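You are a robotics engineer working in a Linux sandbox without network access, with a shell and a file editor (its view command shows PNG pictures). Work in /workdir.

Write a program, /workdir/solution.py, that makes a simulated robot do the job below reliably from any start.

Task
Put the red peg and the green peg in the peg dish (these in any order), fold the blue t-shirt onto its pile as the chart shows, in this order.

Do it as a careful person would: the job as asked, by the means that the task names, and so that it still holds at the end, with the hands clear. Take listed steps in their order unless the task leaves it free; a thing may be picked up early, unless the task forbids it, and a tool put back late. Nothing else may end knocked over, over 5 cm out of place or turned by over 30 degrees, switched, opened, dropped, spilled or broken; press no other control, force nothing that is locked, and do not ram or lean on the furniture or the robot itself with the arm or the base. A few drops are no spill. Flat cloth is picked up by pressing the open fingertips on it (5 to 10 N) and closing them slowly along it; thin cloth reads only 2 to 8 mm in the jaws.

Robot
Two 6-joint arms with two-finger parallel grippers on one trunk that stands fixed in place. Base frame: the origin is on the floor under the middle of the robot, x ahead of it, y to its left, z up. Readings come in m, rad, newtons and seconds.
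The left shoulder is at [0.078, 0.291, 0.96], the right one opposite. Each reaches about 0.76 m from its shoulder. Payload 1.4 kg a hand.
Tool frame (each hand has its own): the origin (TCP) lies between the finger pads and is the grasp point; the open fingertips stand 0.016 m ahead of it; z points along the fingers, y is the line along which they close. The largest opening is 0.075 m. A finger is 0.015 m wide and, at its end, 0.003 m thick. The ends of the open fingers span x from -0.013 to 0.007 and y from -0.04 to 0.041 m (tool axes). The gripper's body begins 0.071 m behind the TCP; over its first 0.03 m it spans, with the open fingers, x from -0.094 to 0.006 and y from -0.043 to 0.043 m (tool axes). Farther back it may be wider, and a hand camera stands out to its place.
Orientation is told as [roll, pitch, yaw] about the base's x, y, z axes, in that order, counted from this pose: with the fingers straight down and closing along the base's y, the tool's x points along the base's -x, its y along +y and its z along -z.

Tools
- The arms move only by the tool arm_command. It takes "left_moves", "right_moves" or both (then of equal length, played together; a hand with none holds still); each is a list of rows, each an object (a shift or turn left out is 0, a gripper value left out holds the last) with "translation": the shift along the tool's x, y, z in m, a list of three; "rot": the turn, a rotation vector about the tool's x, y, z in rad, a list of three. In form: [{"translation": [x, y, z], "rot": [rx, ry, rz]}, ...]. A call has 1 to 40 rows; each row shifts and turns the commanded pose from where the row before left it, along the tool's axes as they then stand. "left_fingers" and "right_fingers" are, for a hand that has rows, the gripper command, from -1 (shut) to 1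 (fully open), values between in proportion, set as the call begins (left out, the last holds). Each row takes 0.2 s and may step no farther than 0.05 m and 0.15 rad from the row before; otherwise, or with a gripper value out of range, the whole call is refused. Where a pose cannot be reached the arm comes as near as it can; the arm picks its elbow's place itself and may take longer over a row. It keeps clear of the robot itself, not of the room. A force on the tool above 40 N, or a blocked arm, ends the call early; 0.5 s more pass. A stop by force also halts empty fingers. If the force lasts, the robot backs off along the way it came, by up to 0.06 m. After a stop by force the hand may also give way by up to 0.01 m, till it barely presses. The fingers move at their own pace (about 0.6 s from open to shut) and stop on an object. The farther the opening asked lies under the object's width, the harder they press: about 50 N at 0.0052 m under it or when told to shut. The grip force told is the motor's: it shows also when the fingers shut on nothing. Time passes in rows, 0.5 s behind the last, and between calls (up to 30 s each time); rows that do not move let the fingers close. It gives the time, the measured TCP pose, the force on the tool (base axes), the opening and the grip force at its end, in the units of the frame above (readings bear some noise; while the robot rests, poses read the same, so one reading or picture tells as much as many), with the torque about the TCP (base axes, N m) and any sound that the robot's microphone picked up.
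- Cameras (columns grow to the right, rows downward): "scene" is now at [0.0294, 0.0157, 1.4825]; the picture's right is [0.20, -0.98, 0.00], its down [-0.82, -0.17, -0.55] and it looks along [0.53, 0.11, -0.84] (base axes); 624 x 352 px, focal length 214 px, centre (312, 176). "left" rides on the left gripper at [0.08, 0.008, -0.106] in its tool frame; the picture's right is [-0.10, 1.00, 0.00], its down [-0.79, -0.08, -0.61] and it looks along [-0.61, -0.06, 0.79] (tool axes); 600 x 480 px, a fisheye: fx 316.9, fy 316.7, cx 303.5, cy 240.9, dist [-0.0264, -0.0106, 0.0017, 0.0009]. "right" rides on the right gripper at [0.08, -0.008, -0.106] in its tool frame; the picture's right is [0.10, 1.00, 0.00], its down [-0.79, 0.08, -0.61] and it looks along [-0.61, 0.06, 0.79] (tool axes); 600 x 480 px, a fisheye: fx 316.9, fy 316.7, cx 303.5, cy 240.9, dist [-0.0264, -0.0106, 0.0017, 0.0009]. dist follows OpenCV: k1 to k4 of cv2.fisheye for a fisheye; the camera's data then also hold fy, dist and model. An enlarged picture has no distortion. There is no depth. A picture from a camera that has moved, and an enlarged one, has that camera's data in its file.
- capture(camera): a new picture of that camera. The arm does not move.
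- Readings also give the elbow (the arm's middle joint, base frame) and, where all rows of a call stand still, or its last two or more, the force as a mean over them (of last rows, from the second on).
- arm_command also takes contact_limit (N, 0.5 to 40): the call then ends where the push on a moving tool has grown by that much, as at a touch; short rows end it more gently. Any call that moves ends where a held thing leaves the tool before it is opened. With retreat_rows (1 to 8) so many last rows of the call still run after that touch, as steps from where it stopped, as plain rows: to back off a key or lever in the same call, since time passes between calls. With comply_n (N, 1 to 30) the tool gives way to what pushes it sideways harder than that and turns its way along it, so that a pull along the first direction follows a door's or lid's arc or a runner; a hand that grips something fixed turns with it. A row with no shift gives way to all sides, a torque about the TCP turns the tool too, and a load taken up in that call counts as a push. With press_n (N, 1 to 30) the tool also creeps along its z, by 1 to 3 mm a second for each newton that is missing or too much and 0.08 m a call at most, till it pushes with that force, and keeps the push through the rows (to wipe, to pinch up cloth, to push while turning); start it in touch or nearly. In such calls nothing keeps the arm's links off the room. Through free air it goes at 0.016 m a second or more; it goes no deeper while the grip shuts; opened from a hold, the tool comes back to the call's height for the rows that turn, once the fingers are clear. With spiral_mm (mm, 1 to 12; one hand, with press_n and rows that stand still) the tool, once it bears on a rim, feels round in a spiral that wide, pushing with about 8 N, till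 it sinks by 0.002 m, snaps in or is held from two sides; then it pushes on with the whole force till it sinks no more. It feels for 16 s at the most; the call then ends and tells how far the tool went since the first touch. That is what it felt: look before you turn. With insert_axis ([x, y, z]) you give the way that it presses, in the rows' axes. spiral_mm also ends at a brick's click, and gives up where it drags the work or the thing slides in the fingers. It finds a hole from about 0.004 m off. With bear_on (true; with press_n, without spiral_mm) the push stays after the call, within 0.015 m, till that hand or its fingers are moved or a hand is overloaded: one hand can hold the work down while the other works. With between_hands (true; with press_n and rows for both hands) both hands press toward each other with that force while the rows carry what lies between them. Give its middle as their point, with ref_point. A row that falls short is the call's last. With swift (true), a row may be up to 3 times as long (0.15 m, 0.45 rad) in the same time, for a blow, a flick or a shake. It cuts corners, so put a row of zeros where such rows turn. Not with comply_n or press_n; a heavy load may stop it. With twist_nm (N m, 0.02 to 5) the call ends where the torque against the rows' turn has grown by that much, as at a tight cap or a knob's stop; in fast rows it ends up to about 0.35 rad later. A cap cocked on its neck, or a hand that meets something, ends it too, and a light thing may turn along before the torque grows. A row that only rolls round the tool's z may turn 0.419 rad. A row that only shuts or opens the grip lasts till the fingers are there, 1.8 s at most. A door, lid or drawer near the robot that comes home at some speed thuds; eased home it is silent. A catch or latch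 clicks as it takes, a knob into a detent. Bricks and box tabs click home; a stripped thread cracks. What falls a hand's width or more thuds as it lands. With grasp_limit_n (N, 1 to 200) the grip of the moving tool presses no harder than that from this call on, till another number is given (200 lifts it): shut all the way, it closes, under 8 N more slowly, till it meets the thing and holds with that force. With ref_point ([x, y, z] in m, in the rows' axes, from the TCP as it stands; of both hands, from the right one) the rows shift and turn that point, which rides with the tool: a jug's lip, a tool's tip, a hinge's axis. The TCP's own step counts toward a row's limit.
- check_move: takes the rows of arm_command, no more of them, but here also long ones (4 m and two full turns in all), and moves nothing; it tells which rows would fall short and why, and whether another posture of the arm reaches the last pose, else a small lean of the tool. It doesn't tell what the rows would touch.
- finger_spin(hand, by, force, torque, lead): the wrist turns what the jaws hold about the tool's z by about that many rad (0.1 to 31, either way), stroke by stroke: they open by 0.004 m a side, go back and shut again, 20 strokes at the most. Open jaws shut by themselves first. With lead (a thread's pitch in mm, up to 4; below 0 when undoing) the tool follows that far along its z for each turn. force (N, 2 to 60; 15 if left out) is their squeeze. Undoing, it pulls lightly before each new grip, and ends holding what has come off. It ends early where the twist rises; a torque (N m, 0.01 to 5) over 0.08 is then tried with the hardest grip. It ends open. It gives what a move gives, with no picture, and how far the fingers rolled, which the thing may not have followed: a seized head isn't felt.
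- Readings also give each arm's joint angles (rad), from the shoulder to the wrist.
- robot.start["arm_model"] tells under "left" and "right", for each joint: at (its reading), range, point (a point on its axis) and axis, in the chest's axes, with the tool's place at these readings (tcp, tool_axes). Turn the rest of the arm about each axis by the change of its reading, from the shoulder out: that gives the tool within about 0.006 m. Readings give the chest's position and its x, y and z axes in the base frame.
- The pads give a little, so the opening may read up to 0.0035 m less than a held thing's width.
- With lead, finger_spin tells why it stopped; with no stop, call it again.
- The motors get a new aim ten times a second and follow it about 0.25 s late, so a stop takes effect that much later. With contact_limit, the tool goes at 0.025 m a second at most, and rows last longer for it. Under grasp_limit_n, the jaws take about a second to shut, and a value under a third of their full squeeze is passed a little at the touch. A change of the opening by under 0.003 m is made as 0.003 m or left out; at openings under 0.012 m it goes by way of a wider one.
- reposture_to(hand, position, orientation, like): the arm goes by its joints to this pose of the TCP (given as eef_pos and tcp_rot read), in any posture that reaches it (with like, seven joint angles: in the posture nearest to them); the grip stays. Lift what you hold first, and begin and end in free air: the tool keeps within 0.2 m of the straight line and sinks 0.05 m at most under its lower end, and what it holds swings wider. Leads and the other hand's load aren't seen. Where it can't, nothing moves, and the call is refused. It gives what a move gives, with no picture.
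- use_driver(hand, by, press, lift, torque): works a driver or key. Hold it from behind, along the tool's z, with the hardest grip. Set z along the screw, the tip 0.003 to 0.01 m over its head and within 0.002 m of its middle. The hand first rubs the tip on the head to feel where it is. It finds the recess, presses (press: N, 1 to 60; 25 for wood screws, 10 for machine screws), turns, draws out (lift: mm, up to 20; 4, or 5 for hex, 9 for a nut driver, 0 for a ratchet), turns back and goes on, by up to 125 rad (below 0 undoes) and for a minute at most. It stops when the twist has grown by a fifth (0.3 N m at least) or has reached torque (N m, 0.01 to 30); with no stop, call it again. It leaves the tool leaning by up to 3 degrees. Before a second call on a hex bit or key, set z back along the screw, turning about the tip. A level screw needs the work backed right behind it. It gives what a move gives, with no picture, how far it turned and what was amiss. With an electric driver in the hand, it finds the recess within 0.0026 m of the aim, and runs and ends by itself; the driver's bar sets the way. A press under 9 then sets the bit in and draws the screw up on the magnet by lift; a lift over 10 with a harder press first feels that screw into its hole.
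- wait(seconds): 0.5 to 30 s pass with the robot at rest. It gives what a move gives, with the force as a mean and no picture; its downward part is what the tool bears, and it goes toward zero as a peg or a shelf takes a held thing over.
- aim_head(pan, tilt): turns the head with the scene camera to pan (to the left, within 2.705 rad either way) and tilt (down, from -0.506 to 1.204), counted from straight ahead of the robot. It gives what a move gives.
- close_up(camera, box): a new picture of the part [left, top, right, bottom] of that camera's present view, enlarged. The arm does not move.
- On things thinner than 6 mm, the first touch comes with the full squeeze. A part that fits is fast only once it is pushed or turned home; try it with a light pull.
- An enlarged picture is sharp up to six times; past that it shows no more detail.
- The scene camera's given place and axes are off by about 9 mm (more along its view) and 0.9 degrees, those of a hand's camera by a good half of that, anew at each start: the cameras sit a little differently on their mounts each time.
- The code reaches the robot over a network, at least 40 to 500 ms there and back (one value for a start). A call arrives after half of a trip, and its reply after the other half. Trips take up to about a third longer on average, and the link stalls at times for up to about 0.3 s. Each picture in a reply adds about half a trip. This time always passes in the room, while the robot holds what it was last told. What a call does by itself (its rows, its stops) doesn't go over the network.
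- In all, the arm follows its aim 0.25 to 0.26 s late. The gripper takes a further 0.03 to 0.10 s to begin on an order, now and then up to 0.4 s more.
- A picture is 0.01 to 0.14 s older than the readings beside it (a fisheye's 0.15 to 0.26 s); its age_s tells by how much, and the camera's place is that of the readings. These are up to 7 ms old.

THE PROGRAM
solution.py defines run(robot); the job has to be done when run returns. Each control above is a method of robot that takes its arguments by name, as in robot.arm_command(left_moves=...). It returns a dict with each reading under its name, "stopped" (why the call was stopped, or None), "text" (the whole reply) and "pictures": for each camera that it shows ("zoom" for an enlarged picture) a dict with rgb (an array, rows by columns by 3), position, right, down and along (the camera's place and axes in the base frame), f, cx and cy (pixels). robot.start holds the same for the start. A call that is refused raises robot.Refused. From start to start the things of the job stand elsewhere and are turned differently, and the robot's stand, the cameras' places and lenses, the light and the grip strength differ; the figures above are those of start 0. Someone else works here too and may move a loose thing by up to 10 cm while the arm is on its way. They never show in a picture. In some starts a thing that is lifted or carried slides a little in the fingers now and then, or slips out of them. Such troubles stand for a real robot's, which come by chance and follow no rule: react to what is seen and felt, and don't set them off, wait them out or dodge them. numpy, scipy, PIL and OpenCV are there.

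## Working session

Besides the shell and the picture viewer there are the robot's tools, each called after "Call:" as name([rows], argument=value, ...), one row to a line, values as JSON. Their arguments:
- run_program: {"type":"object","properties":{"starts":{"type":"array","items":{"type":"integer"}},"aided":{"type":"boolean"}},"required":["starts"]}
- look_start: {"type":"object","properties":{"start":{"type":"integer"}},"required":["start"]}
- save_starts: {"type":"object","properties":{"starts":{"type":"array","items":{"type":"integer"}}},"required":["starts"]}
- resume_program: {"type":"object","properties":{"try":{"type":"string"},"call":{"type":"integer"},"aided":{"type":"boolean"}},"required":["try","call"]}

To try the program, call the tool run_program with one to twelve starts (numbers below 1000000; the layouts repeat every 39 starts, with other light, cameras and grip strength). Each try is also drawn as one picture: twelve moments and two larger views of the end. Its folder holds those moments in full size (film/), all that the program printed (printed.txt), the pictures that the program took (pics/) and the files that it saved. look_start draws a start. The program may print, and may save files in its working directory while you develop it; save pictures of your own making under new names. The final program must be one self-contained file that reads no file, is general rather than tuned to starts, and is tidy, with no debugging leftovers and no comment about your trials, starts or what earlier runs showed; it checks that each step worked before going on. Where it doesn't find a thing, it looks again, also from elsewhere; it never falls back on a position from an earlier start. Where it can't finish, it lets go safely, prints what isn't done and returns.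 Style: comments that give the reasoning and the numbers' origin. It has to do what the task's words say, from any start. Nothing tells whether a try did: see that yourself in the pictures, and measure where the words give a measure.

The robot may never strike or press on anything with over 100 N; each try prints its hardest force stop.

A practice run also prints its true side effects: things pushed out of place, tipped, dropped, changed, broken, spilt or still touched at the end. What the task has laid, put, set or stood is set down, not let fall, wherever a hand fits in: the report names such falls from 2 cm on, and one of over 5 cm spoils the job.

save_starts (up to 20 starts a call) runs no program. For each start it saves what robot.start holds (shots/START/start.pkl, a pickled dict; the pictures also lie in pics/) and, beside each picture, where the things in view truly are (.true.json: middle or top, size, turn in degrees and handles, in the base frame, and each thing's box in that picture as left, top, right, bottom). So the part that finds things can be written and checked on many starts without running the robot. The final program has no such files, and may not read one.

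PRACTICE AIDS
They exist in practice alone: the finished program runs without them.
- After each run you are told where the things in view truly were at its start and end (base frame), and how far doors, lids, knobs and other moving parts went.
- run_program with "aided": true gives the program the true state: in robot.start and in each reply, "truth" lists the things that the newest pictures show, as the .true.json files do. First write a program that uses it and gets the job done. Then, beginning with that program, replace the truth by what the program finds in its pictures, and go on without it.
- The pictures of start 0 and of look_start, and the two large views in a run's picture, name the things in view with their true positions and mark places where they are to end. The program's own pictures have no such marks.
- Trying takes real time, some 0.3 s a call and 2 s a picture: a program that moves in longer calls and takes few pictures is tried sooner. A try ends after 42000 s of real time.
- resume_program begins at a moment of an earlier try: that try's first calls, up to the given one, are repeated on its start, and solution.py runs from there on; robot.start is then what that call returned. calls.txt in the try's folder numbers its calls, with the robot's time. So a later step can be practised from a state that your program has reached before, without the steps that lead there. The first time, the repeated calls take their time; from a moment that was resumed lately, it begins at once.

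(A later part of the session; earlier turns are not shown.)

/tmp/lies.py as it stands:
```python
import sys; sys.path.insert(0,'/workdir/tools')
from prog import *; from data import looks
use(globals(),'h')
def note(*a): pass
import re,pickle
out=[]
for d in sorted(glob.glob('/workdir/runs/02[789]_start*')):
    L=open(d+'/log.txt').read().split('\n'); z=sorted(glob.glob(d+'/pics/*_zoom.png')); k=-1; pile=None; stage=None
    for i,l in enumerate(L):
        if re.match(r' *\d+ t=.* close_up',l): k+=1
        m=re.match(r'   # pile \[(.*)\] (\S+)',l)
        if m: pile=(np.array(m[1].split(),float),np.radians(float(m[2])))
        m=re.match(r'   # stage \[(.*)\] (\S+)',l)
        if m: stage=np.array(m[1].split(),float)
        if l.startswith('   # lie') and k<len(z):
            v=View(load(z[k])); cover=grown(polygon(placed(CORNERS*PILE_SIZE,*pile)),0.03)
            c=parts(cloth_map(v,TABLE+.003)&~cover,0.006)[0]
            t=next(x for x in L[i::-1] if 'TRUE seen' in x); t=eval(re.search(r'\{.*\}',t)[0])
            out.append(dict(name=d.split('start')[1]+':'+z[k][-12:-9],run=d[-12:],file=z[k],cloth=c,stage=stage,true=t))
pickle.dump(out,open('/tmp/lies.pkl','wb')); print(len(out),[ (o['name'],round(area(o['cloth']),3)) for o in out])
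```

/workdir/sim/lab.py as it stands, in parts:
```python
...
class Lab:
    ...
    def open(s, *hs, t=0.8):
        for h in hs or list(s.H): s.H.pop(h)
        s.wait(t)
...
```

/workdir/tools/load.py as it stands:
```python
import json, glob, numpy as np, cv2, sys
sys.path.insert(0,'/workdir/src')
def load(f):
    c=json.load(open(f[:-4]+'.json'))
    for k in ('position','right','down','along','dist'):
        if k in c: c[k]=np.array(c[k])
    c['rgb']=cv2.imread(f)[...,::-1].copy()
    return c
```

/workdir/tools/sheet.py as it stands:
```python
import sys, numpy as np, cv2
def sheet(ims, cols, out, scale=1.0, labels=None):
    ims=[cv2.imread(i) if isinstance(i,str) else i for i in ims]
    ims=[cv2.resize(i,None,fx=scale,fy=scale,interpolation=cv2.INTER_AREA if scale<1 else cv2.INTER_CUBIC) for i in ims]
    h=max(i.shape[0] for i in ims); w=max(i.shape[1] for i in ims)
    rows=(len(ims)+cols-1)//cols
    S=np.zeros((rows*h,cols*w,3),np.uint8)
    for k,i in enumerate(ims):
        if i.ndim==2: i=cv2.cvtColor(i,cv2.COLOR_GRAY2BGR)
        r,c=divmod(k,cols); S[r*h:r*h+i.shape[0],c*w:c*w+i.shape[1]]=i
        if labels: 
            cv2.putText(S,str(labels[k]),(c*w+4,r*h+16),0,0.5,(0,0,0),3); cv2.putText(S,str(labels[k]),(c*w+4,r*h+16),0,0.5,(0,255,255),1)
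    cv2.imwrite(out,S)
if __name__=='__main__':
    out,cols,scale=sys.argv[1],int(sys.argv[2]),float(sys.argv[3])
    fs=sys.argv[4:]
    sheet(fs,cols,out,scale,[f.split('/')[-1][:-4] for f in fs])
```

```bash
cd /workdir; ls runs | tail -40; cat tools/prog.py; cat tools/story.py; for s in 43 50 53 56 59 64 71 75; do echo == $s; grep -E "ROUND|lie:|SLIP|hung |stage |far fold|box " runs/030_start$s/log.txt | cut -c1-230; done
```

```text
022_start7
023_start19
024_start19
025_start19
026_start19
026_start20
026_start21
027_start19
028_start10
028_start13
028_start2
028_start24
028_start30
028_start5
028_start8
028_start9
029_start42
029_start46
029_start48
029_start52
029_start55
029_start63
029_start66
029_start69
030_start43
030_start50
030_start53
030_start56
030_start59
030_start64
030_start71
030_start75
031_start64
032_start64
033_start64
034_start64
035_start64
036_start64
037_start64
038_start64
import glob,sys,json,numpy as np,cv2
sys.path.insert(0,'/workdir/tools')
from load import load
from sheet import sheet
np.set_printoptions(precision=3,suppress=True,linewidth=200)
def source(upto='z'): return ''.join(open(f).read() for f in sorted(glob.glob('/workdir/p/[a-z]_*.py')) if f.split('/')[-1][0]<=upto)
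def use(g,upto='z'): exec(compile(source(upto),'prog','exec'),g)
def things(n): return sum((json.load(open(f'/workdir/shots/{n%39}/pics/000_{c}.true.json'))['things'] for c in ('scene','left','right')),[])
def clear():
    out={}
    for d in sorted(glob.glob('/workdir/runs/005*')+glob.glob('/workdir/runs/009*')):
        out[int(d.split('start')[1])]=sorted(glob.glob(d+'/pics/*_scene.png'))[1]
    return out
def show(m): 
    m=m if m.ndim==3 else np.repeat(m[...,None].astype(np.uint8)*255,3,2)
    return np.ascontiguousarray(m[::-1,::-1,::-1])
# story.py out cols scale filter dirs... : zooms labelled with the note that follows
import sys,re,glob,cv2,numpy as np
out,cols,scale,flt=sys.argv[1],int(sys.argv[2]),float(sys.argv[3]),sys.argv[4]; tiles=[]
for d in sys.argv[5:]:
    L=open(d+'/log.txt').read().split('\n'); files=sorted(glob.glob(d+'/pics/*zoom.png')); k=-1; items=[]
    for i,l in enumerate(L):
        if re.match(r' *\d+ t=.* close_up',l):
            k+=1; nx=[]
            for m in L[i+1:]:
                if re.match(r' *\d+ t=',m): break
                nx.append(m.strip('# '))
            tag=next((m.split()[1] for m in nx if m.startswith('TRUE')),'box'); more=' '.join(m for m in nx if not m.startswith(('TRUE','lead','transit','pair','lag')))
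            if tag=='hung': tag='hung' if 'ROUND' in more else 'hung2'; more=L[i-1].strip('# ')[4:].replace('median','m').replace('spread','s'); more=re.sub(r'low quarter \S+','',more)
            if tag=='seen': tag='lie' if 'lie:' in more else 'strip' if 'box' in more else 'pick'
            more=more.replace('lie: misfit','').replace('ROUND neighbour','')
            if k<len(files): items.append((files[k],tag,more))
    for f,tag,more in items:
        if not re.fullmatch(flt,tag): continue
        im=cv2.imread(f); im=cv2.resize(im,(int(624*scale),int(352*scale)),interpolation=cv2.INTER_AREA)
        t=f"{d.split('start')[-1]}:{f[-12:-9]} {tag} {more[:30]}"
        for c,w in (((0,0,0),3),((0,255,255),1)): cv2.putText(im,t,(2,12),0,0.38,c,w)
        tiles.append(im)
while len(tiles)%cols: tiles.append(0*tiles[0])
cv2.imwrite(out,np.vstack([np.hstack(tiles[k:k+cols]) for k in range(0,len(tiles),cols)])); print(len(tiles))
== 43
   # stage [0.38 0.  ] -0.0 cost 0.0243
   # lie: misfit 0.0129 0.016 mess area 0.0343 hem 1 turn -25.7831 straight 0.078 folds [ 0.092 -0.038] neat False
   # hung 0.274 median 0.162 low quarter 0.046 sun 0 spread 0.4304
   # TRUE hung {'own_corners': [[0.538, -0.235, 1.195], [0.509, -0.06, 0.976], [0.542, 0.129, 1.096], [0.57, 0.02, 1.038]], 'neck': [0.545, 0.214, 1.184], 'lies_open': 0.16, 'top_z': 1.241, 'size': None, 'centre': [0.54, 0.04, 1.1
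   # ROUND diagonal newer 1
   # ROUND neighbour bare 0.0 tip [ 0.466 -0.004]
   # hung 0.466 median 0.426 low quarter 0.39 sun 0 spread 0.2791
   # TRUE hung {'own_corners': [[0.554, -0.151, 1.196], [0.572, 0.115, 1.207], [0.589, 0.117, 0.882], [0.561, -0.122, 0.913]], 'neck': [0.504, -0.019, 0.814], 'lies_open': 0.18, 'top_z': 1.225, 'size': None, 'centre': [0.537, -0.0
   # ROUND end newer 0
   # hung 0.402 median 0.318 low quarter 0.254 sun 0 spread 0.3599
   # TRUE hung {'own_corners': [[0.479, 0.124, 0.966], [0.531, 0.164, 1.203], [0.579, -0.119, 1.138], [0.533, -0.145, 0.871]], 'neck': [0.547, -0.232, 1.116], 'lies_open': 0.19, 'top_z': 1.229, 'size': None, 'centre': [0.536, -0.0
   # ROUND side newer 1
   # hung 0.286 median 0.202 low quarter 0.158 sun 0 spread 0.3449
   # TRUE hung {'own_corners': [[0.704, 0.125, 0.853], [0.678, 0.158, 1.093], [0.742, -0.118, 1.017], [0.786, -0.133, 0.766]], 'neck': [0.698, -0.222, 0.993], 'lies_open': 0.24, 'top_z': 1.122, 'size': None, 'centre': [0.71, -0.03
   # lie: misfit 0.004 0.0116 sideways area 0.1038 hem 0 turn -1.1459 straight 0.294 folds [0.106 0.113] neat False
   # hung 0.262 median 0.198 low quarter 0.19 sun 51 spread 0.3198
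   # TRUE hung {'own_corners': [[0.684, 0.212, 1.083], [0.692, 0.238, 0.901], [0.748, -0.041, 0.794], [0.736, -0.028, 0.965]], 'neck': [0.7, -0.152, 1.022], 'lies_open': 0.19, 'top_z': 1.12, 'size': None, 'centre': [0.694, 0.043, 
   # lie: misfit 0.0036 0.0068 sideways area 0.0941 hem 0 turn 5.9588 straight 0.304 folds [0.077 0.076] neat True
   # lie: misfit 0.0036 0.0068 sideways area 0.0941 hem 0 turn 6.1306 straight 0.306 folds [0.075 0.078] neat True
   # far fold: widths {0: np.float64(0.158), 1: 0.16} points {0: np.float64(0.19210430605354928), 1: np.float64(0.2927004817219137)}
   # box [0.377 0.022] -86.7341 size 0.1819 0.3931 fill 0.9884 widths [0.175 0.183 0.182 0.179 0.183]
   # box [ 0.388 -0.06 ] -87.3071 size 0.1967 0.2261 fill 0.9741 widths [0.193 0.201 0.201 0.193 0.176]
   # TRUE package hung {'own_corners': [[0.547, -0.274, 0.87], [0.497, -0.425, 0.902], [0.52, -0.314, 0.872], [0.527, -0.371, 0.907]], 'neck': [0.548, -0.299, 0.788], 'lies_open': 0.1, 'top_z': 1.053, 'size': None, 'centre': [0.54
== 50
   # stage [0.38 0.  ] -0.0 cost 0.0243
   # lie: misfit 0.0123 0.015 mess area 0.0361 hem 1 turn 5.1566 straight 0.094 folds [0.053 0.011] neat False
   # SLIP the cloth is not in the fingers
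   # lie: misfit 0.0113 0.0145 mess area 0.0355 hem 1 turn 1.7189 straight 0.094 folds [0.032 0.013] neat False
   # hung 0.266 median 0.122 low quarter 0.11 sun 0 spread 0.4084
   # TRUE hung {'own_corners': [[0.57, -0.151, 1.101], [0.505, -0.218, 1.118], [0.485, 0.056, 0.972], [0.574, 0.142, 1.063]], 'neck': [0.546, 0.21, 1.168], 'lies_open': 0.23, 'top_z': 1.227, 'size': None, 'centre': [0.529, 0.024, 
   # ROUND diagonal newer 1
   # ROUND neighbour bare 0.3 tip [ 0.398 -0.112]
   # hung 0.414 median 0.316 low quarter 0.178 sun 0 spread 0.2309
   # TRUE hung {'own_corners': [[0.576, -0.002, 1.165], [0.515, -0.153, 1.123], [0.484, -0.057, 0.87], [0.571, 0.112, 1.015]], 'neck': [0.568, 0.083, 0.943], 'lies_open': 0.18, 'top_z': 1.231, 'size': None, 'centre': [0.531, 0.029
   # ROUND end newer 0
   # hung 0.322 median 0.184 low quarter 0.126 sun 37 spread 0.3498
   # TRUE hung {'own_corners': [[0.511, 0.095, 1.119], [0.507, 0.091, 0.931], [0.537, -0.177, 1.065], [0.567, 0.066, 1.078]], 'neck': [0.534, -0.115, 1.204], 'lies_open': 0.19, 'top_z': 1.224, 'size': None, 'centre': [0.524, 0.006
   # ROUND diagonal newer 1
   # ROUND neighbour bare 0.0 tip [0.48 0.08]
   # hung 0.306 median 0.27 low quarter 0.11 sun 0 spread 0.3678
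   # TRUE hung {'own_corners': [[0.551, 0.15, 0.956], [0.529, 0.192, 1.214], [0.549, -0.114, 1.114], [0.526, -0.152, 0.939]], 'neck': [0.497, -0.152, 1.185], 'lies_open': 0.18, 'top_z': 1.232, 'size': None, 'centre': [0.514, -0.03
   # ROUND side newer 0
   # hung 0.33 median 0.286 low quarter 0.082 sun 0 spread 0.3454
   # TRUE hung {'own_corners': [[0.66, 0.164, 0.843], [0.677, 0.182, 1.103], [0.689, -0.113, 0.983], [0.643, -0.114, 0.817]], 'neck': [0.641, -0.141, 1.059], 'lies_open': 0.24, 'top_z': 1.12, 'size': None, 'centre': [0.649, -0.024
   # lie: misfit 0.0088 0.0081 sideways area 0.0941 hem 0 turn -23.3767 straight 0.14 folds [0.138 0.008] neat False
   # hung 0.274 median 0.206 low quarter 0.182 sun 0 spread 0.3486
   # TRUE hung {'own_corners': [[0.678, 0.242, 1.084], [0.611, 0.259, 0.897], [0.63, -0.027, 0.747], [0.723, -0.072, 0.987]], 'neck': [0.695, -0.127, 0.968], 'lies_open': 0.21, 'top_z': 1.11, 'size': None, 'centre': [0.658, 0.037,
   # lie: misfit 0.0053 0.006 sideways area 0.1085 hem 0 turn 11.8602 straight 0.354 folds [0.073 0.126] neat False
   # hung 0.274 median 0.196 low quarter 0.182 sun 0 spread 0.3626
   # TRUE hung {'own_corners': [[0.633, 0.277, 0.903], [0.661, 0.243, 1.031], [0.703, -0.098, 0.959], [0.603, -0.04, 0.762]], 'neck': [0.655, -0.141, 0.992], 'lies_open': 0.21, 'top_z': 1.101, 'size': None, 'centre': [0.648, 0.037
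   # lie: misfit 0.0044 0.0073 sideways area 0.1086 hem 0 turn 11.6883 straight 0.406 folds [0.064 0.123] neat False
   # hung 0.246 median 0.182 low quarter 0.142 sun 38 spread 0.3662
   # TRUE hung {'own_corners': [[0.665, 0.242, 1.041], [0.6, 0.262, 0.875], [0.61, -0.051, 0.755], [0.709, -0.084, 0.979]], 'neck': [0.685, -0.155, 0.971], 'lies_open': 0.2, 'top_z': 1.1, 'size': None, 'centre': [0.647, 0.029, 0.9
   # lie: misfit 0.0044 0.0072 sideways area 0.1132 hem 0 turn 10.0268 straight 0.406 folds [0.084 0.12 ] neat True
   # lie: misfit 0.0044 0.0072 sideways area 0.1133 hem 0 turn 9.9695 straight 0.406 folds [0.085 0.12 ] neat True
   # far fold: widths {0: np.float64(0.1589223133424818), 1: 0.16} points {0: np.float64(0.2148670501920005), 1: np.float64(0.3165124339497268)}
   # box [0.381 0.034] -82.8953 size 0.1892 0.4254 fill 0.9981 widths [0.177 0.186 0.187 0.192 0.197]
   # box [ 0.387 -0.089] -84.0412 size 0.2014 0.2173 fill 0.9982 widths [0.204 0.2   0.197 0.204 0.204]
   # TRUE package hung {'own_corners': [[0.52, -0.247, 0.85], [0.5, -0.411, 0.845], [0.514, -0.308, 0.844], [0.551, -0.288, 0.843]], 'neck': [0.563, -0.287, 0.801], 'lies_open': 0.11, 'top_z': 1.032, 'size': None, 'centre': [0.532
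== 53
   # stage [0.38 0.  ] -0.0 cost 0.0243
   # lie: misfit 0.0119 0.0148 mess area 0.0389 hem 1 turn 23.4913 straight 0.094 folds [0.065 0.013] neat False
   # hung 0.246 median 0.114 low quarter 0.0 sun 0 spread 0.4636
   # TRUE hung {'own_corners': [[0.542, -0.013, 1.07], [0.515, -0.26, 1.199], [0.523, -0.092, 0.918], [0.506, 0.225, 1.201]], 'neck': [0.521, 0.141, 1.009], 'lies_open': 0.18, 'top_z': 1.236, 'size': None, 'centre': [0.514, 0.018,
   # ROUND diagonal newer 1
   # ROUND neighbour bare 0.775 tip [0.55  0.012]
   # hung 0.338 median 0.246 low quarter 0.134 sun 46 spread 0.3904
   # TRUE hung {'own_corners': [[0.509, -0.169, 0.924], [0.527, -0.227, 1.201], [0.536, 0.113, 1.111], [0.486, 0.149, 0.876]], 'neck': [0.526, 0.2, 1.119], 'lies_open': 0.13, 'top_z': 1.218, 'size': None, 'centre': [0.512, 0.025, 
   # ROUND side newer 0
   # hung 0.342 median 0.25 low quarter 0.178 sun 56 spread 0.3669
   # TRUE hung {'own_corners': [[0.678, -0.184, 0.813], [0.671, -0.224, 1.094], [0.694, 0.12, 0.993], [0.645, 0.143, 0.755]], 'neck': [0.665, 0.195, 1.007], 'lies_open': 0.15, 'top_z': 1.115, 'size': None, 'centre': [0.659, 0.018,
   # lie: misfit 0.0049 0.0047 sideways area 0.1301 hem 1 turn 10.7143 straight 0.4 folds [0.173 0.106] neat False
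   # hung 0.346 median 0.21 low quarter 0.194 sun 0 spread 0.35
   # TRUE hung {'own_corners': [[0.644, -0.26, 1.067], [0.634, -0.255, 0.875], [0.643, 0.037, 0.778], [0.705, 0.05, 0.985]], 'neck': [0.664, 0.144, 1.013], 'lies_open': 0.18, 'top_z': 1.102, 'size': None, 'centre': [0.654, -0.042,
   # lie: misfit 0.0065 0.0052 sideways area 0.1159 hem 1 turn -4.1826 straight 0.358 folds [0.112 0.111] neat True
   # hung 0.37 median 0.214 low quarter 0.202 sun 46 spread 0.3521
   # TRUE hung {'own_corners': [[0.627, -0.262, 0.89], [0.641, -0.257, 1.068], [0.71, 0.047, 0.987], [0.633, 0.019, 0.775]], 'neck': [0.671, 0.147, 0.976], 'lies_open': 0.19, 'top_z': 1.106, 'size': None, 'centre': [0.654, -0.045,
   # lie: misfit 0.0079 0.0051 sideways area 0.1128 hem 1 turn -3.7242 straight 0.398 folds [0.111 0.104] neat True
   # lie: misfit 0.0079 0.0051 sideways area 0.1127 hem 1 turn -3.7242 straight 0.398 folds [0.11  0.104] neat True
   # far fold: widths {1: np.float64(0.172), 0: 0.16} points {1: np.float64(0.22931038504268128), 0: np.float64(0.2955268159751915)}
   # box [ 0.376 -0.022] 86.2758 size 0.1823 0.4265 fill 0.9982 widths [0.184 0.184 0.179 0.177 0.18 ]
   # box [0.38  0.106] 79.4003 size 0.1985 0.2036 fill 0.9969 widths [0.192 0.202 0.203 0.198 0.194]
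   # TRUE package hung {'own_corners': [[0.445, -0.099, 0.841], [0.456, -0.294, 0.824], [0.497, -0.191, 0.824], [0.482, -0.19, 0.882]], 'neck': [0.532, -0.146, 0.807], 'lies_open': 0.14, 'top_z': 1.022, 'size': None, 'centre': [0.
== 56
   # stage [0.38 0.  ] -0.0 cost 0.0243
   # lie: misfit 0.0128 0.0153 mess area 0.0348 hem 1 turn 22.9183 straight 0.098 folds [0.021 0.023] neat False
   # hung 0.218 median 0.158 low quarter 0.074 sun 0 spread 0.3827
   # TRUE hung {'own_corners': [[0.562, -0.197, 1.155], [0.528, -0.119, 1.043], [0.534, 0.145, 1.08], [0.551, 0.099, 0.988]], 'neck': [0.539, 0.213, 1.193], 'lies_open': 0.16, 'top_z': 1.25, 'size': None, 'centre': [0.534, 0.039, 
   # ROUND diagonal newer 1
   # ROUND neighbour bare 0.325 tip [0.466 0.064]
   # hung 0.226 median 0.182 low quarter 0.122 sun 0 spread 0.3808
   # TRUE hung {'own_corners': [[0.554, -0.203, 1.157], [0.503, -0.127, 1.053], [0.476, 0.178, 1.053], [0.591, 0.059, 0.98]], 'neck': [0.533, 0.221, 1.167], 'lies_open': 0.22, 'top_z': 1.227, 'size': None, 'centre': [0.537, 0.036,
   # ROUND diagonal newer 0
   # ROUND neighbour bare 0.0 tip [0.474 0.006]
   # hung 0.43 median 0.39 low quarter 0.23 sun 0 spread 0.2834
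   # TRUE hung {'own_corners': [[0.494, -0.048, 0.865], [0.522, 0.146, 0.851], [0.47, 0.198, 1.057], [0.552, -0.125, 1.189]], 'neck': [0.551, 0.13, 1.184], 'lies_open': 0.16, 'top_z': 1.227, 'size': None, 'centre': [0.531, 0.064, 
   # ROUND end newer 1
   # hung 0.418 median 0.226 low quarter 0.066 sun 71 spread 0.3684
   # TRUE hung {'own_corners': [[0.551, 0.183, 1.133], [0.577, 0.201, 1.023], [0.513, 0.084, 0.837], [0.552, -0.159, 1.191]], 'neck': [0.473, -0.099, 1.003], 'lies_open': 0.23, 'top_z': 1.229, 'size': None, 'centre': [0.528, 0.03,
   # ROUND diagonal newer 0
   # ROUND neighbour bare 0.0 tip [0.522 0.04 ]
   # lie: misfit 0.0115 0.012 mess area 0.0543 hem 0 turn -1.1459 straight 0.162 folds [-0.029  0.098] neat False
   # hung 0.31 median 0.17 low quarter 0.054 sun 0 spread 0.2838
   # TRUE hung {'own_corners': [[0.563, 0.115, 1.199], [0.562, 0.046, 1.099], [0.535, -0.049, 1.041], [0.506, 0.011, 0.975]], 'neck': [0.552, -0.14, 0.973], 'lies_open': 0.18, 'top_z': 1.238, 'size': None, 'centre': [0.54, -0.032,
   # ROUND diagonal newer 0
   # ROUND neighbour bare 0.4 tip [ 0.458 -0.068]
   # hung 0.278 median 0.134 low quarter 0.042 sun 0 spread 0.3973
   # TRUE hung {'own_corners': [[0.564, 0.16, 1.225], [0.559, 0.051, 1.191], [0.549, -0.085, 1.222], [0.538, 0.083, 0.93]], 'neck': [0.573, -0.129, 1.061], 'lies_open': 0.18, 'top_z': 1.249, 'size': None, 'centre': [0.536, 0.007, 
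   # ROUND diagonal newer 1
   # ROUND neighbour bare 0.0 tip [0.452 0.01 ]
   # hung 0.418 median 0.386 low quarter 0.078 sun 62 spread 0.2787
< truncated lines 193-205 >
...136, 'size': None, 'centre': [0.697, 0.038,
   # lie: misfit 0.0111 0.0154 hem far area 0.0986 hem 0 turn -21.1994 straight 0.12 folds [0.17  0.039] neat False
== 59
   # stage [0.38 0.  ] -0.0 cost 0.0243
   # lie: misfit 0.0128 0.0152 mess area 0.0343 hem 1 turn 10.8862 straight 0.098 folds [0.039 0.006] neat False
   # hung 0.294 median 0.27 low quarter 0.0 sun 0 spread 0.4365
   # TRUE hung {'own_corners': [[0.534, -0.206, 0.959], [0.535, 0.09, 0.931], [0.526, 0.227, 1.207], [0.529, -0.231, 1.222]], 'neck': [0.554, -0.019, 1.171], 'lies_open': 0.17, 'top_z': 1.245, 'size': None, 'centre': [0.529, -0.03
   # ROUND side newer 0
   # hung 0.222 median 0.202 low quarter 0.0 sun 0 spread 0.4095
   # TRUE hung {'own_corners': [[0.721, -0.217, 0.86], [0.739, 0.077, 0.817], [0.665, 0.216, 1.1], [0.669, -0.216, 1.122]], 'neck': [0.703, -0.02, 1.04], 'lies_open': 0.28, 'top_z': 1.143, 'size': None, 'centre': [0.681, -0.04, 1.
   # lie: misfit 0.0108 0.0151 hem far area 0.103 hem 1 turn 18.3346 straight 0.178 folds [0.2   0.069] neat False
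   # hung 0.422 median 0.394 low quarter 0.374 sun 0 spread 0.3019
   # TRUE hung {'own_corners': [[0.53, -0.182, 1.25], [0.545, 0.138, 1.232], [0.562, 0.161, 0.89], [0.531, -0.206, 0.904]], 'neck': [0.526, -0.022, 0.828], 'lies_open': 0.15, 'top_z': 1.25, 'size': None, 'centre': [0.52, -0.021, 1
   # ROUND end newer 1
   # hung 0.37 median 0.278 low quarter 0.234 sun 0 spread 0.3744
   # TRUE hung {'own_corners': [[0.538, -0.198, 1.258], [0.465, -0.158, 0.975], [0.503, 0.142, 0.88], [0.558, 0.099, 1.125]], 'neck': [0.549, 0.212, 1.129], 'lies_open': 0.16, 'top_z': 1.258, 'size': None, 'centre': [0.528, 0.02, 
   # ROUND side newer 0
   # hung 0.274 median 0.222 low quarter 0.098 sun 0 spread 0.347
   # TRUE hung {'own_corners': [[0.663, -0.183, 1.151], [0.627, -0.14, 0.856], [0.736, 0.149, 0.777], [0.702, 0.109, 1.008]], 'neck': [0.703, 0.208, 1.031], 'lies_open': 0.21, 'top_z': 1.151, 'size': None, 'centre': [0.682, 0.022,
   # lie: misfit 0.0077 0.0133 sideways area 0.0942 hem 1 turn -0.0 straight 0.314 folds [0.091 0.089] neat False
   # hung 0.282 median 0.198 low quarter 0.138 sun 21 spread 0.3301
   # TRUE hung {'own_corners': [[0.684, -0.219, 0.86], [0.658, -0.196, 1.083], [0.709, 0.054, 0.948], [0.62, 0.043, 0.825]], 'neck': [0.671, 0.135, 1.042], 'lies_open': 0.17, 'top_z': 1.116, 'size': None, 'centre': [0.666, -0.043,
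   # lie: misfit 0.0048 0.0047 sideways area 0.0976 hem 1 turn -1.0313 straight 0.29 folds [0.098 0.061] neat False
   # hung 0.282 median 0.19 low quarter 0.114 sun 0 spread 0.3742
   # TRUE hung {'own_corners': [[0.686, -0.241, 1.051], [0.683, -0.207, 0.904], [0.655, 0.057, 0.794], [0.71, 0.08, 0.96]], 'neck': [0.686, 0.167, 1.029], 'lies_open': 0.2, 'top_z': 1.135, 'size': None, 'centre': [0.683, -0.018, 0
   # lie: misfit 0.0084 0.0124 sideways area 0.1033 hem 0 turn -14.3239 straight 0.366 folds [0.128 0.059] neat False
   # hung 0.378 median 0.192 low quarter 0.146 sun 0 spread 0.3486
   # TRUE hung {'own_corners': [[0.651, -0.159, 1.079], [0.676, -0.101, 1.044], [0.694, 0.204, 1.029], [0.564, 0.03, 0.814]], 'neck': [0.63, 0.221, 0.956], 'lies_open': 0.24, 'top_z': 1.123, 'size': None, 'centre': [0.642, 0.054, 
   # lie: misfit 0.0085 0.0084 sideways area 0.0816 hem 1 turn -19.9389 straight 0.248 folds [-0.032  0.102] neat False
   # hung 0.214 median 0.1 low quarter 0.062 sun 0 spread 0.3992
   # TRUE hung {'own_corners': [[0.658, -0.241, 1.034], [0.67, -0.198, 1.079], [0.69, 0.017, 0.855], [0.72, 0.081, 0.929]], 'neck': [0.687, 0.156, 1.069], 'lies_open': 0.2, 'top_z': 1.112, 'size': None, 'centre': [0.674, -0.027, 1
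   # lie: misfit 0.0075 0.0102 sideways area 0.0692 hem 1 turn 25.7831 straight 0.226 folds [ 0.075 -0.059] neat False
   # hung 0.238 median 0.172 low quarter 0.162 sun 0 spread 0.2838
   # TRUE hung {'own_corners': [[0.678, -0.245, 1.063], [0.669, -0.179, 0.84], [0.698, 0.103, 0.909], [0.719, 0.054, 1.047]], 'neck': [0.669, 0.114, 1.019], 'lies_open': 0.2, 'top_z': 1.135, 'size': None, 'centre': [0.673, -0.035,
   # lie: misfit 0.0062 0.008 sideways area 0.0949 hem 1 turn 17.9336 straight 0.29 folds [0.14  0.008] neat False
   # hung 0.226 median 0.122 low quarter 0.058 sun 0 spread 0.4675
   # TRUE hung {'own_corners': [[0.515, -0.089, 1.045], [0.537, -0.24, 1.194], [0.571, -0.091, 0.952], [0.524, 0.232, 1.16]], 'neck': [0.554, 0.145, 1.056], 'lies_open': 0.22, 'top_z': 1.245, 'size': None, 'centre': [0.54, -0.002,
   # ROUND diagonal newer 0
   # ROUND neighbour bare 0.0 tip [ 0.524 -0.128]
   # hung 0.358 median 0.326 low quarter 0.05 sun 56 spread 0.4138
   # TRUE hung {'own_corners': [[0.501, 0.114, 0.894], [0.518, -0.174, 0.913], [0.539, -0.239, 1.253], [0.536, 0.231, 1.186]], 'neck': [0.588, 0.014, 1.208], 'lies_open': 0.22, 'top_z': 1.253, 'size': None, 'centre': [0.523, -0.00
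   # ROUND side newer 1
   # hung 0.286 median 0.246 low quarter 0.0 sun 61 spread 0.3838
   # TRUE hung {'own_corners': [[0.667, 0.099, 0.778], [0.697, -0.197, 0.821], [0.676, -0.224, 1.167], [0.676, 0.218, 1.075]], 'neck': [0.713, 0.01, 1.059], 'lies_open': 0.2, 'top_z': 1.167, 'size': None, 'centre': [0.671, -0.014,
   # lie: misfit 0.0109 0.0152 hem far area 0.1022 hem 1 turn 20.6265 straight 0.13 folds [0.207 0.103] neat False
   # hung 0.414 median 0.392 low quarter 0.358 sun 0 spread 0.2899
   # TRUE hung {'own_corners': [[0.545, 0.14, 1.222], [0.548, -0.168, 1.236], [0.524, -0.21, 0.905], [0.585, 0.108, 0.893]], 'neck': [0.512, -0.018, 0.835], 'lies_open': 0.13, 'top_z': 1.253, 'size': None, 'centre': [0.519, -0.024
   # ROUND end newer 1
   # hung 0.382 median 0.286 low quarter 0.278 sun 62 spread 0.3644
   # TRUE hung {'own_corners': [[0.481, -0.191, 0.962], [0.548, -0.178, 1.241], [0.562, 0.114, 1.128], [0.511, 0.108, 0.859]], 'neck': [0.555, 0.197, 1.097], 'lies_open': 0.14, 'top_z': 1.248, 'size': None, 'centre': [0.526, 0.009
   # ROUND side newer 0
   # hung 0.266 median 0.206 low quarter 0.194 sun 50 spread 0.3414
   # TRUE hung {'own_corners': [[0.639, -0.201, 0.878], [0.689, -0.167, 1.163], [0.696, 0.113, 1.017], [0.718, 0.076, 0.759]], 'neck': [0.694, 0.188, 0.99], 'lies_open': 0.2, 'top_z': 1.171, 'size': None, 'centre': [0.677, 0.0, 0.
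   # lie: misfit 0.0041 0.0061 sideways area 0.1074 hem 1 turn -10.9435 straight 0.278 folds [0.093 0.138] neat False
   # hung 0.278 median 0.208 low quarter 0.202 sun 0 spread 0.3649
   # TRUE hung {'own_corners': [[0.689, -0.246, 1.04], [0.626, -0.27, 0.907], [0.657, 0.046, 0.775], [0.697, 0.091, 0.965]], 'neck': [0.697, 0.15, 1.011], 'lies_open': 0.17, 'top_z': 1.121, 'size': None, 'centre': [0.67, -0.039, 0
== 64
   # stage [ 0.38  -0.015] -0.0 cost 0.0269
   # lie: misfit 0.0119 0.0148 mess area 0.0377 hem 1 turn 10.8862 straight 0.094 folds [0.041 0.027] neat False
   # hung 0.27 median 0.15 low quarter 0.0 sun 0 spread 0.4726
   # TRUE hung {'own_corners': [[0.505, -0.02, 1.045], [0.522, -0.262, 1.193], [0.513, -0.09, 0.938], [0.544, 0.179, 1.223]], 'neck': [0.534, 0.147, 1.03], 'lies_open': 0.17, 'top_z': 1.233, 'size': None, 'centre': [0.531, 0.015, 
   # ROUND diagonal newer 1
   # ROUND neighbour bare 0.9 tip [ 0.522 -0.01 ]
   # hung 0.362 median 0.254 low quarter 0.146 sun 43 spread 0.3868
   # TRUE hung {'own_corners': [[0.513, -0.154, 0.933], [0.516, -0.233, 1.203], [0.559, 0.102, 1.121], [0.487, 0.154, 0.895]], 'neck': [0.534, 0.2, 1.136], 'lies_open': 0.15, 'top_z': 1.237, 'size': None, 'centre': [0.518, 0.024, 
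   # ROUND side newer 0
   # hung 0.398 median 0.302 low quarter 0.298 sun 55 spread 0.3659
   # TRUE hung {'own_corners': [[0.641, -0.165, 0.819], [0.656, -0.224, 1.094], [0.693, 0.111, 0.996], [0.661, 0.154, 0.782]], 'neck': [0.674, 0.19, 1.026], 'lies_open': 0.15, 'top_z': 1.123, 'size': None, 'centre': [0.66, 0.021, 
   # lie: misfit 0.0051 0.0054 sideways area 0.1206 hem 1 turn 12.0894 straight 0.43 folds [0.156 0.082] neat False
   # hung 0.362 median 0.218 low quarter 0.214 sun 0 spread 0.3594
   # TRUE hung {'own_corners': [[0.659, -0.252, 1.067], [0.649, -0.258, 0.881], [0.622, 0.055, 0.784], [0.699, 0.092, 0.975]], 'neck': [0.677, 0.147, 1.02], 'lies_open': 0.16, 'top_z': 1.107, 'size': None, 'centre': [0.66, -0.034,
   # lie: misfit 0.0063 0.0056 sideways area 0.1112 hem 1 turn -5.7869 straight 0.392 folds [0.091 0.11 ] neat True
   # hung 0.382 median 0.254 low quarter 0.238 sun 63 spread 0.3603
   # TRUE hung {'own_corners': [[0.65, -0.262, 0.883], [0.674, -0.247, 1.062], [0.721, 0.064, 0.99], [0.649, 0.052, 0.77]], 'neck': [0.697, 0.143, 0.998], 'lies_open': 0.17, 'top_z': 1.107, 'size': None, 'centre': [0.667, -0.036, 
   # lie: misfit 0.0068 0.0061 sideways area 0.1142 hem 1 turn -7.1047 straight 0.366 folds [0.103 0.109] neat True
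   # lie: misfit 0.0068 0.0061 sideways area 0.1142 hem 1 turn -7.1047 straight 0.366 folds [0.103 0.109] neat True
   # far fold: widths {1: np.float64(0.172), 0: 0.16} points {1: np.float64(0.22978692997152225), 0: np.float64(0.3097928824174572)}
   # box [ 0.372 -0.026] 86.906 size 0.1761 0.4295 fill 0.9967 widths [0.173 0.179 0.171 0.174 0.173]
   # box [0.38  0.083] 85.7601 size 0.2 0.2061 fill 0.9963 widths [0.195 0.199 0.205 0.201 0.191]
   # TRUE package hung {'own_corners': [[0.503, -0.092, 0.836], [0.487, -0.283, 0.833], [0.528, -0.147, 0.874], [0.505, -0.214, 0.879]], 'neck': [0.554, -0.171, 0.814], 'lies_open': 0.1, 'top_z': 1.029, 'size': None, 'centre': [0.
== 71
== 75
   # stage [0.38 0.  ] -0.0 cost 0.0243
   # lie: misfit 0.0126 0.0152 mess area 0.0363 hem 1 turn 20.0535 straight 0.102 folds [0.025 0.027] neat False
   # hung 0.162 median 0.102 low quarter 0.0 sun 0 spread 0.393
   # TRUE hung {'own_corners': [[0.525, 0.209, 1.209], [0.529, 0.192, 1.222], [0.507, -0.058, 1.081], [0.584, -0.064, 1.01]], 'neck': [0.548, -0.197, 1.204], 'lies_open': 0.21, 'top_z': 1.232, 'size': None, 'centre': [0.546, -0.02
   # ROUND diagonal newer 0
   # hung 0.19 median 0.114 low quarter 0.07 sun 0 spread 0.3825
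   # TRUE hung {'own_corners': [[0.671, 0.211, 1.106], [0.675, 0.193, 1.12], [0.648, -0.054, 0.949], [0.699, -0.05, 0.886]], 'neck': [0.688, -0.187, 1.083], 'lies_open': 0.19, 'top_z': 1.127, 'size': None, 'centre': [0.687, -0.018
   # lie: misfit 0.0076 0.0103 mess area 0.0562 hem 0 turn 18.3346 straight 0.294 folds [-0.085  0.031] neat False
   # hung 0.306 median 0.214 low quarter 0.054 sun 51 spread 0.5012
   # TRUE hung {'own_corners': [[0.573, 0.071, 1.049], [0.532, 0.261, 1.22], [0.507, 0.126, 0.924], [0.536, -0.238, 1.205]], 'neck': [0.524, -0.113, 0.991], 'lies_open': 0.19, 'top_z': 1.236, 'size': None, 'centre': [0.53, 0.011, 
   # ROUND diagonal newer 0
   # ROUND neighbour bare 0.825 tip [0.506 0.024]
   # hung 0.378 median 0.302 low quarter 0.266 sun 0 spread 0.3672
   # TRUE hung {'own_corners': [[0.45, 0.182, 0.973], [0.536, 0.193, 1.226], [0.583, -0.126, 1.124], [0.528, -0.101, 0.847]], 'neck': [0.557, -0.196, 1.093], 'lies_open': 0.19, 'top_z': 1.24, 'size': None, 'centre': [0.534, -0.014
   # ROUND side newer 1
   # hung 0.29 median 0.216 low quarter 0.074 sun 0 spread 0.3446
   # TRUE hung {'own_corners': [[0.535, 0.13, 0.891], [0.682, 0.184, 1.108], [0.714, -0.132, 1.01], [0.659, -0.098, 0.741]], 'neck': [0.701, -0.183, 0.984], 'lies_open': 0.24, 'top_z': 1.119, 'size': None, 'centre': [0.66, -0.015,
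   # lie: misfit 0.0059 0.0114 sideways area 0.1029 hem 0 turn -0.0 straight 0.324 folds [0.098 0.104] neat False
   # hung 0.382 median 0.276 low quarter 0.246 sun 49 spread 0.3217
   # TRUE hung {'own_corners': [[0.657, 0.235, 1.064], [0.649, 0.217, 0.856], [0.628, -0.045, 0.761], [0.72, -0.07, 0.955]], 'neck': [0.681, -0.142, 0.991], 'lies_open': 0.19, 'top_z': 1.109, 'size': None, 'centre': [0.669, 0.034,
   # lie: misfit 0.0086 0.0096 sideways area 0.1084 hem 0 turn -6.3025 straight 0.32 folds [0.154 0.067] neat False
   # hung 0.31 median 0.174 low quarter 0.134 sun 0 spread 0.3446
   # TRUE hung {'own_corners': [[0.625, 0.218, 0.94], [0.66, 0.229, 1.103], [0.724, -0.068, 0.945], [0.583, -0.035, 0.789]], 'neck': [0.679, -0.15, 1.001], 'lies_open': 0.24, 'top_z': 1.113, 'size': None, 'centre': [0.661, 0.034, 
   # lie: misfit 0.0067 0.0084 sideways area 0.0944 hem 0 turn 4.4691 straight 0.284 folds [0.069 0.055] neat False
   # hung 0.386 median 0.234 low quarter 0.214 sun 0 spread 0.3487
   # TRUE hung {'own_corners': [[0.675, 0.24, 1.1], [0.664, 0.247, 0.964], [0.66, 0.001, 0.795], [0.73, -0.069, 0.98]], 'neck': [0.696, -0.154, 0.976], 'lies_open': 0.2, 'top_z': 1.117, 'size': None, 'centre': [0.68, 0.036, 0.992]
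   # lie: misfit 0.0093 0.007 sideways area 0.0925 hem 0 turn 5.7296 straight 0.33 folds [0.071 0.059] neat False
   # hung 0.37 median 0.212 low quarter 0.198 sun 0 spread 0.3627
   # TRUE hung {'own_corners': [[0.652, 0.241, 0.949], [0.663, 0.245, 1.101], [0.727, -0.042, 0.923], [0.626, -0.034, 0.814]], 'neck': [0.692, -0.143, 1.032], 'lies_open': 0.21, 'top_z': 1.116, 'size': None, 'centre': [0.676, 0.04
   # lie: misfit 0.0098 0.0063 sideways area 0.088 hem 0 turn -3.2659 straight 0.31 folds [0.097 0.016] neat False
   # hung 0.338 median 0.206 low quarter 0.158 sun 33 spread 0.3778
   # TRUE hung {'own_corners': [[0.658, 0.254, 1.105], [0.628, 0.241, 0.958], [0.605, -0.016, 0.799], [0.732, -0.025, 0.914]], 'neck': [0.67, -0.152, 1.01], 'lies_open': 0.24, 'top_z': 1.117, 'size': None, 'centre': [0.661, 0.047,
   # lie: misfit 0.0104 0.0125 mess area 0.0846 hem 1 turn 12.0321 straight 0.368 folds [0.078 0.033] neat False
   # hung 0.242 median 0.142 low quarter 0.054 sun 0 spread 0.4499
   # TRUE hung {'own_corners': [[0.512, 0.134, 1.049], [0.528, 0.198, 1.161], [0.556, -0.034, 0.987], [0.502, -0.183, 1.077]], 'neck': [0.542, -0.197, 1.186], 'lies_open': 0.19, 'top_z': 1.243, 'size': None, 'centre': [0.529, -0.0
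   # ROUND diagonal newer 1
   # ROUND neighbour bare 0.0 tip [0.478 0.026]
   # hung 0.434 median 0.394 low quarter 0.126 sun 0 spread 0.2922
   # TRUE hung {'own_corners': [[0.486, -0.11, 0.823], [0.519, 0.14, 0.891], [0.537, 0.164, 1.243], [0.525, -0.179, 1.083]], 'neck': [0.531, -0.109, 1.201], 'lies_open': 0.16, 'top_z': 1.243, 'size': None, 'centre': [0.516, -0.018
   # ROUND end newer 0
   # hung 0.45 median 0.304 low quarter 0.222 sun 68 spread 0.356
   # TRUE hung {'own_corners': [[0.52, -0.209, 0.974], [0.546, -0.15, 1.164], [0.536, 0.177, 1.251], [0.489, 0.015, 0.815]], 'neck': [0.494, 0.165, 1.013], 'lies_open': 0.15, 'top_z': 1.251, 'size': None, 'centre': [0.515, 0.003, 
   # ROUND side newer 1
   # hung 0.366 median 0.248 low quarter 0.202 sun 51 spread 0.3318
   # TRUE hung {'own_corners': [[0.635, -0.202, 0.873], [0.69, -0.145, 1.06], [0.678, 0.168, 1.15], [0.618, 0.016, 0.741]], 'neck': [0.639, 0.167, 0.902], 'lies_open': 0.16, 'top_z': 1.15, 'size': None, 'centre': [0.656, 0.006, 0.
   # lie: misfit 0.0044 0.0036 sideways area 0.1166 hem 1 turn -10.7143 straight 0.308 folds [0.082 0.175] neat False
```

```bash
cd /workdir; for d in runs/03*; do echo $d $(ls $d/pics 2>/dev/null | wc -l) $(ls $d/film 2>/dev/null | wc -l); done; ls view | tail -30; df -h /workdir | tail -1
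```

```text
runs/030_start43 0 0
runs/030_start50 0 0
runs/030_start53 0 0
runs/030_start56 0 0
runs/030_start59 0 0
runs/030_start64 0 0
runs/030_start71 0 0
runs/030_start75 0 0
runs/031_start64 72 12
runs/032_start64 84 12
runs/033_start64 52 12
runs/034_start64 52 12
runs/035_start64 82 12
runs/036_start64 60 12
runs/037_start64 60 12
runs/038_start64 60 12
a.png
b.png
real_cloth.png
s10.png
s13.png
s24.png
s30.png
s5.png
s8.png
s9.png
t0.png
t1.png
t2.png
/dev/vda        252G  3.4G   78G   5% /
```

```bash
cd /workdir; cat tools/lies.py; for s in 43 50 53 56 59 64 75; do python - <<EOF
import re
L=open('runs/030_start$s/log.txt').read()
r=[float(x) for x in re.findall(r' real (\d+) ',L)]; t=re.findall(r' t=([\d.]+) ',L); c=[float(x) for x in re.findall(r' cpu ([\d.]+) ',L)]
print($s,len(r),'calls real min',round(sum(r)/60),'t',t[-1],'cpu',round(sum(c)))
EOF
done; grep -E "TRUE seen|lie:|hover|reads|TRUE laid" runs/030_start75/log.txt | sed -e "s/'lies_open.*tips/ tips/" | cut -c1-250 | sed -n 22,75p
```

```text
import sys,glob,time,types; sys.path.insert(0,'/workdir/tools')
import prog,numpy as np,cv2
from load import load
G=globals(); prog.use(G,'h'); L=[]
def note(*a): L.append(a)
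F=sys.argv[1:] or [f'runs/012_start{n}/pics/{k:03d}_zoom.png' for n,k in ((2,78),(2,125),(5,92),(13,102),(15,102),(19,120),(19,136),(20,74),(20,92),(20,120))]+sorted(glob.glob('runs/016_start19/pics/*zoom.png'))[-3:]+sorted(glob.glob('runs/021_start19/pics/*zoom.png'))[:1]+[f'runs/023_start19/pics/{k}_zoom.png' for k in (150,169,189,209)]
ims=[]
for f in F:
    v=View(load(f)); ps=parts(cloth_map(v,TABLE+0.003),0.004); m=ps[0]; l=Lie(m,types.SimpleNamespace(out=heading(0.0))); a=L[-1]
    im=v.rgb[...,::-1].copy(); P=v.pixels(at_height(l.at(*PATTERN.T[...,None]),TABLE+0.003)); cv2.polylines(im,[np.round(P).astype(np.int32)],False,(0,0,255),2)
    im=cv2.resize(im[:,70:554],(220,160),interpolation=cv2.INTER_AREA); cv2.putText(im,f'{f[5:8]}:{f[-12:-9]} {a[1]*1000:.1f} A{area(m):.3f}',(2,12),0,0.45,(0,0,0),1); cv2.putText(im,f'{a[9]:.0f} {a[13].round(3)}',(2,26),0,0.45,(0,0,0),1); ims.append(im)
ims+=[ims[0]*0]*(-len(ims)%6); cv2.imwrite('view/a.png',np.vstack([np.hstack(ims[k:k+6]) for k in range(0,len(ims),6)]))
43 204 calls real min 64 t 258.0 cpu 8
50 242 calls real min 82 t 315.5 cpu 9
53 194 calls real min 70 t 305.0 cpu 8
56 232 calls real min 90 t 319.0 cpu 9
59 267 calls real min 83 t 319.6 cpu 10
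64 187 calls real min 69 t 301.5 cpu 8
75 246 calls real min 90 t 350.0 cpu 9
   # lie: misfit 0.0086 0.0096 sideways area 0.1084 hem 0 turn -6.3025 straight 0.32 folds [0.154 0.067] neat False
   # hover 0 [0.508 0.202] closing -6.3025 tilt 0.0
   # hover 1 [ 0.459 -0.15 ] closing 173.6975 tilt 0.0
   # TRUE laid {'own_corners': [[0.431, 0.225, 0.742], [0.283, 0.209, 0.754], [0.454, -0.088, 0.758], [0.59, -0.045, 0.743]], 'neck': [0.378, -0.19, 0.752],  tips [0.285 0.207 0.755] [ 0.315 -0.14   0.759]
   # TRUE seen {'own_corners': [[0.432, 0.225, 0.742], [0.288, 0.211, 0.754], [0.455, -0.089, 0.754], [0.59, -0.046, 0.743]], 'neck': [0.379, -0.192, 0.745],  tips [0.165 0.474 1.026] [ 0.162 -0.475  1.025]
   # lie: misfit 0.0067 0.0084 sideways area 0.0944 hem 0 turn 4.4691 straight 0.284 folds [0.069 0.055] neat False
   # hover 0 [0.426 0.215] closing 4.4691 tilt 0.0
   # hover 1 [ 0.456 -0.151] closing -175.5309 tilt 0.0
   # TRUE laid {'own_corners': [[0.288, 0.224, 0.747], [0.402, 0.236, 0.742], [0.566, -0.018, 0.742], [0.432, -0.092, 0.759]], 'neck': [0.398, -0.171, 0.742],  tips [0.286 0.208 0.756] [ 0.317 -0.143  0.758]
   # TRUE seen {'own_corners': [[0.289, 0.221, 0.748], [0.402, 0.236, 0.742], [0.566, -0.019, 0.742], [0.433, -0.093, 0.755]], 'neck': [0.398, -0.171, 0.742],  tips [0.164 0.472 1.025] [ 0.162 -0.473  1.027]
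   # lie: misfit 0.0093 0.007 sideways area 0.0925 hem 0 turn 5.7296 straight 0.33 folds [0.071 0.059] neat False
   # hover 0 [0.415 0.224] closing 5.7296 tilt 0.0
   # hover 1 [ 0.452 -0.148] closing -174.2704 tilt 0.0
   # TRUE laid {'own_corners': [[0.408, 0.243, 0.742], [0.271, 0.225, 0.751], [0.459, -0.047, 0.777], [0.516, -0.041, 0.741]], 'neck': [0.354, -0.18, 0.75],  tips [0.281 0.212 0.755] [ 0.319 -0.153  0.758]
   # TRUE seen {'own_corners': [[0.411, 0.237, 0.742], [0.271, 0.222, 0.749], [0.452, -0.054, 0.776], [0.514, -0.044, 0.741]], 'neck': [0.348, -0.187, 0.742],  tips [0.163 0.473 1.026] [ 0.162 -0.472  1.022]
   # lie: misfit 0.0098 0.0063 sideways area 0.088 hem 0 turn -3.2659 straight 0.31 folds [0.097 0.016] neat False
   # hover 0 [0.427 0.223] closing -3.2659 tilt 0.0
   # hover 1 [ 0.409 -0.157] closing 176.7341 tilt 0.0
   # TRUE laid {'own_corners': [[0.272, 0.234, 0.752], [0.41, 0.22, 0.741], [0.518, -0.041, 0.747], [0.467, -0.059, 0.772]], 'neck': [0.351, -0.188, 0.746],  tips [0.282 0.214 0.757] [ 0.316 -0.161  0.757]
   # TRUE seen {'own_corners': [[0.272, 0.234, 0.747], [0.415, 0.218, 0.741], [0.515, -0.045, 0.746], [0.466, -0.064, 0.769]], 'neck': [0.349, -0.189, 0.744],  tips [0.162 0.476 1.026] [ 0.161 -0.473  1.024]
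   # lie: misfit 0.0104 0.0125 mess area 0.0846 hem 1 turn 12.0321 straight 0.368 folds [0.078 0.033] neat False
   # hover 0 [0.488 0.198] closing 122.1429 tilt 0.0
   # TRUE seen {'own_corners': [[0.386, 0.17, 0.742], [0.382, 0.211, 0.759], [0.374, -0.044, 0.75], [0.262, -0.14, 0.741]], 'neck': [0.4, -0.136, 0.745],  tips [0.393 0.252 0.81 ] [ 0.162 -0.473  1.025]
   # hover 1 [ 0.384 -0.164] closing 167.1429 tilt 0.0
   # TRUE seen {'own_corners': [[0.367, 0.183, 0.742], [0.32, 0.239, 0.744], [0.475, 0.024, 0.748], [0.274, -0.121, 0.743]], 'neck': [0.29, -0.137, 0.805],  tips [0.166 0.474 1.026] [ 0.271 -0.146  0.819]
   # hover 0 [0.456 0.024] closing 82.3373 tilt 0.0
   # TRUE seen {'own_corners': [[0.275, -0.127, 0.741], [0.553, -0.07, 0.754], [0.523, 0.207, 0.809], [0.242, 0.032, 0.753]], 'neck': [0.351, 0.038, 0.762],  tips [0.497 0.214 0.81 ] [ 0.164 -0.473  1.027]
   # hover 1 [ 0.518 -0.084] closing 175.7372 tilt 0.075
   # TRUE laid {'own_corners': [[0.494, -0.229, 0.743], [0.327, -0.144, 0.745], [0.305, 0.168, 0.755], [0.587, 0.035, 0.741]], 'neck': [0.419, 0.191, 0.745],  tips [0.284 0.173 0.757] [ 0.289 -0.156  0.759]
   # TRUE seen {'own_corners': [[0.489, -0.23, 0.743], [0.328, -0.136, 0.745], [0.301, 0.157, 0.771], [0.587, 0.035, 0.741]], 'neck': [0.418, 0.19, 0.745],  tips [0.164 0.476 1.024] [ 0.162 -0.473  1.024]
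   # lie: misfit 0.0044 0.0036 sideways area 0.1166 hem 1 turn -10.7143 straight 0.308 folds [0.082 0.175] neat False
   # hover 1 [ 0.436 -0.2  ] closing 169.2857 tilt 0.0
   # hover 0 [0.508 0.158] closing -10.7143 tilt 0.0
```

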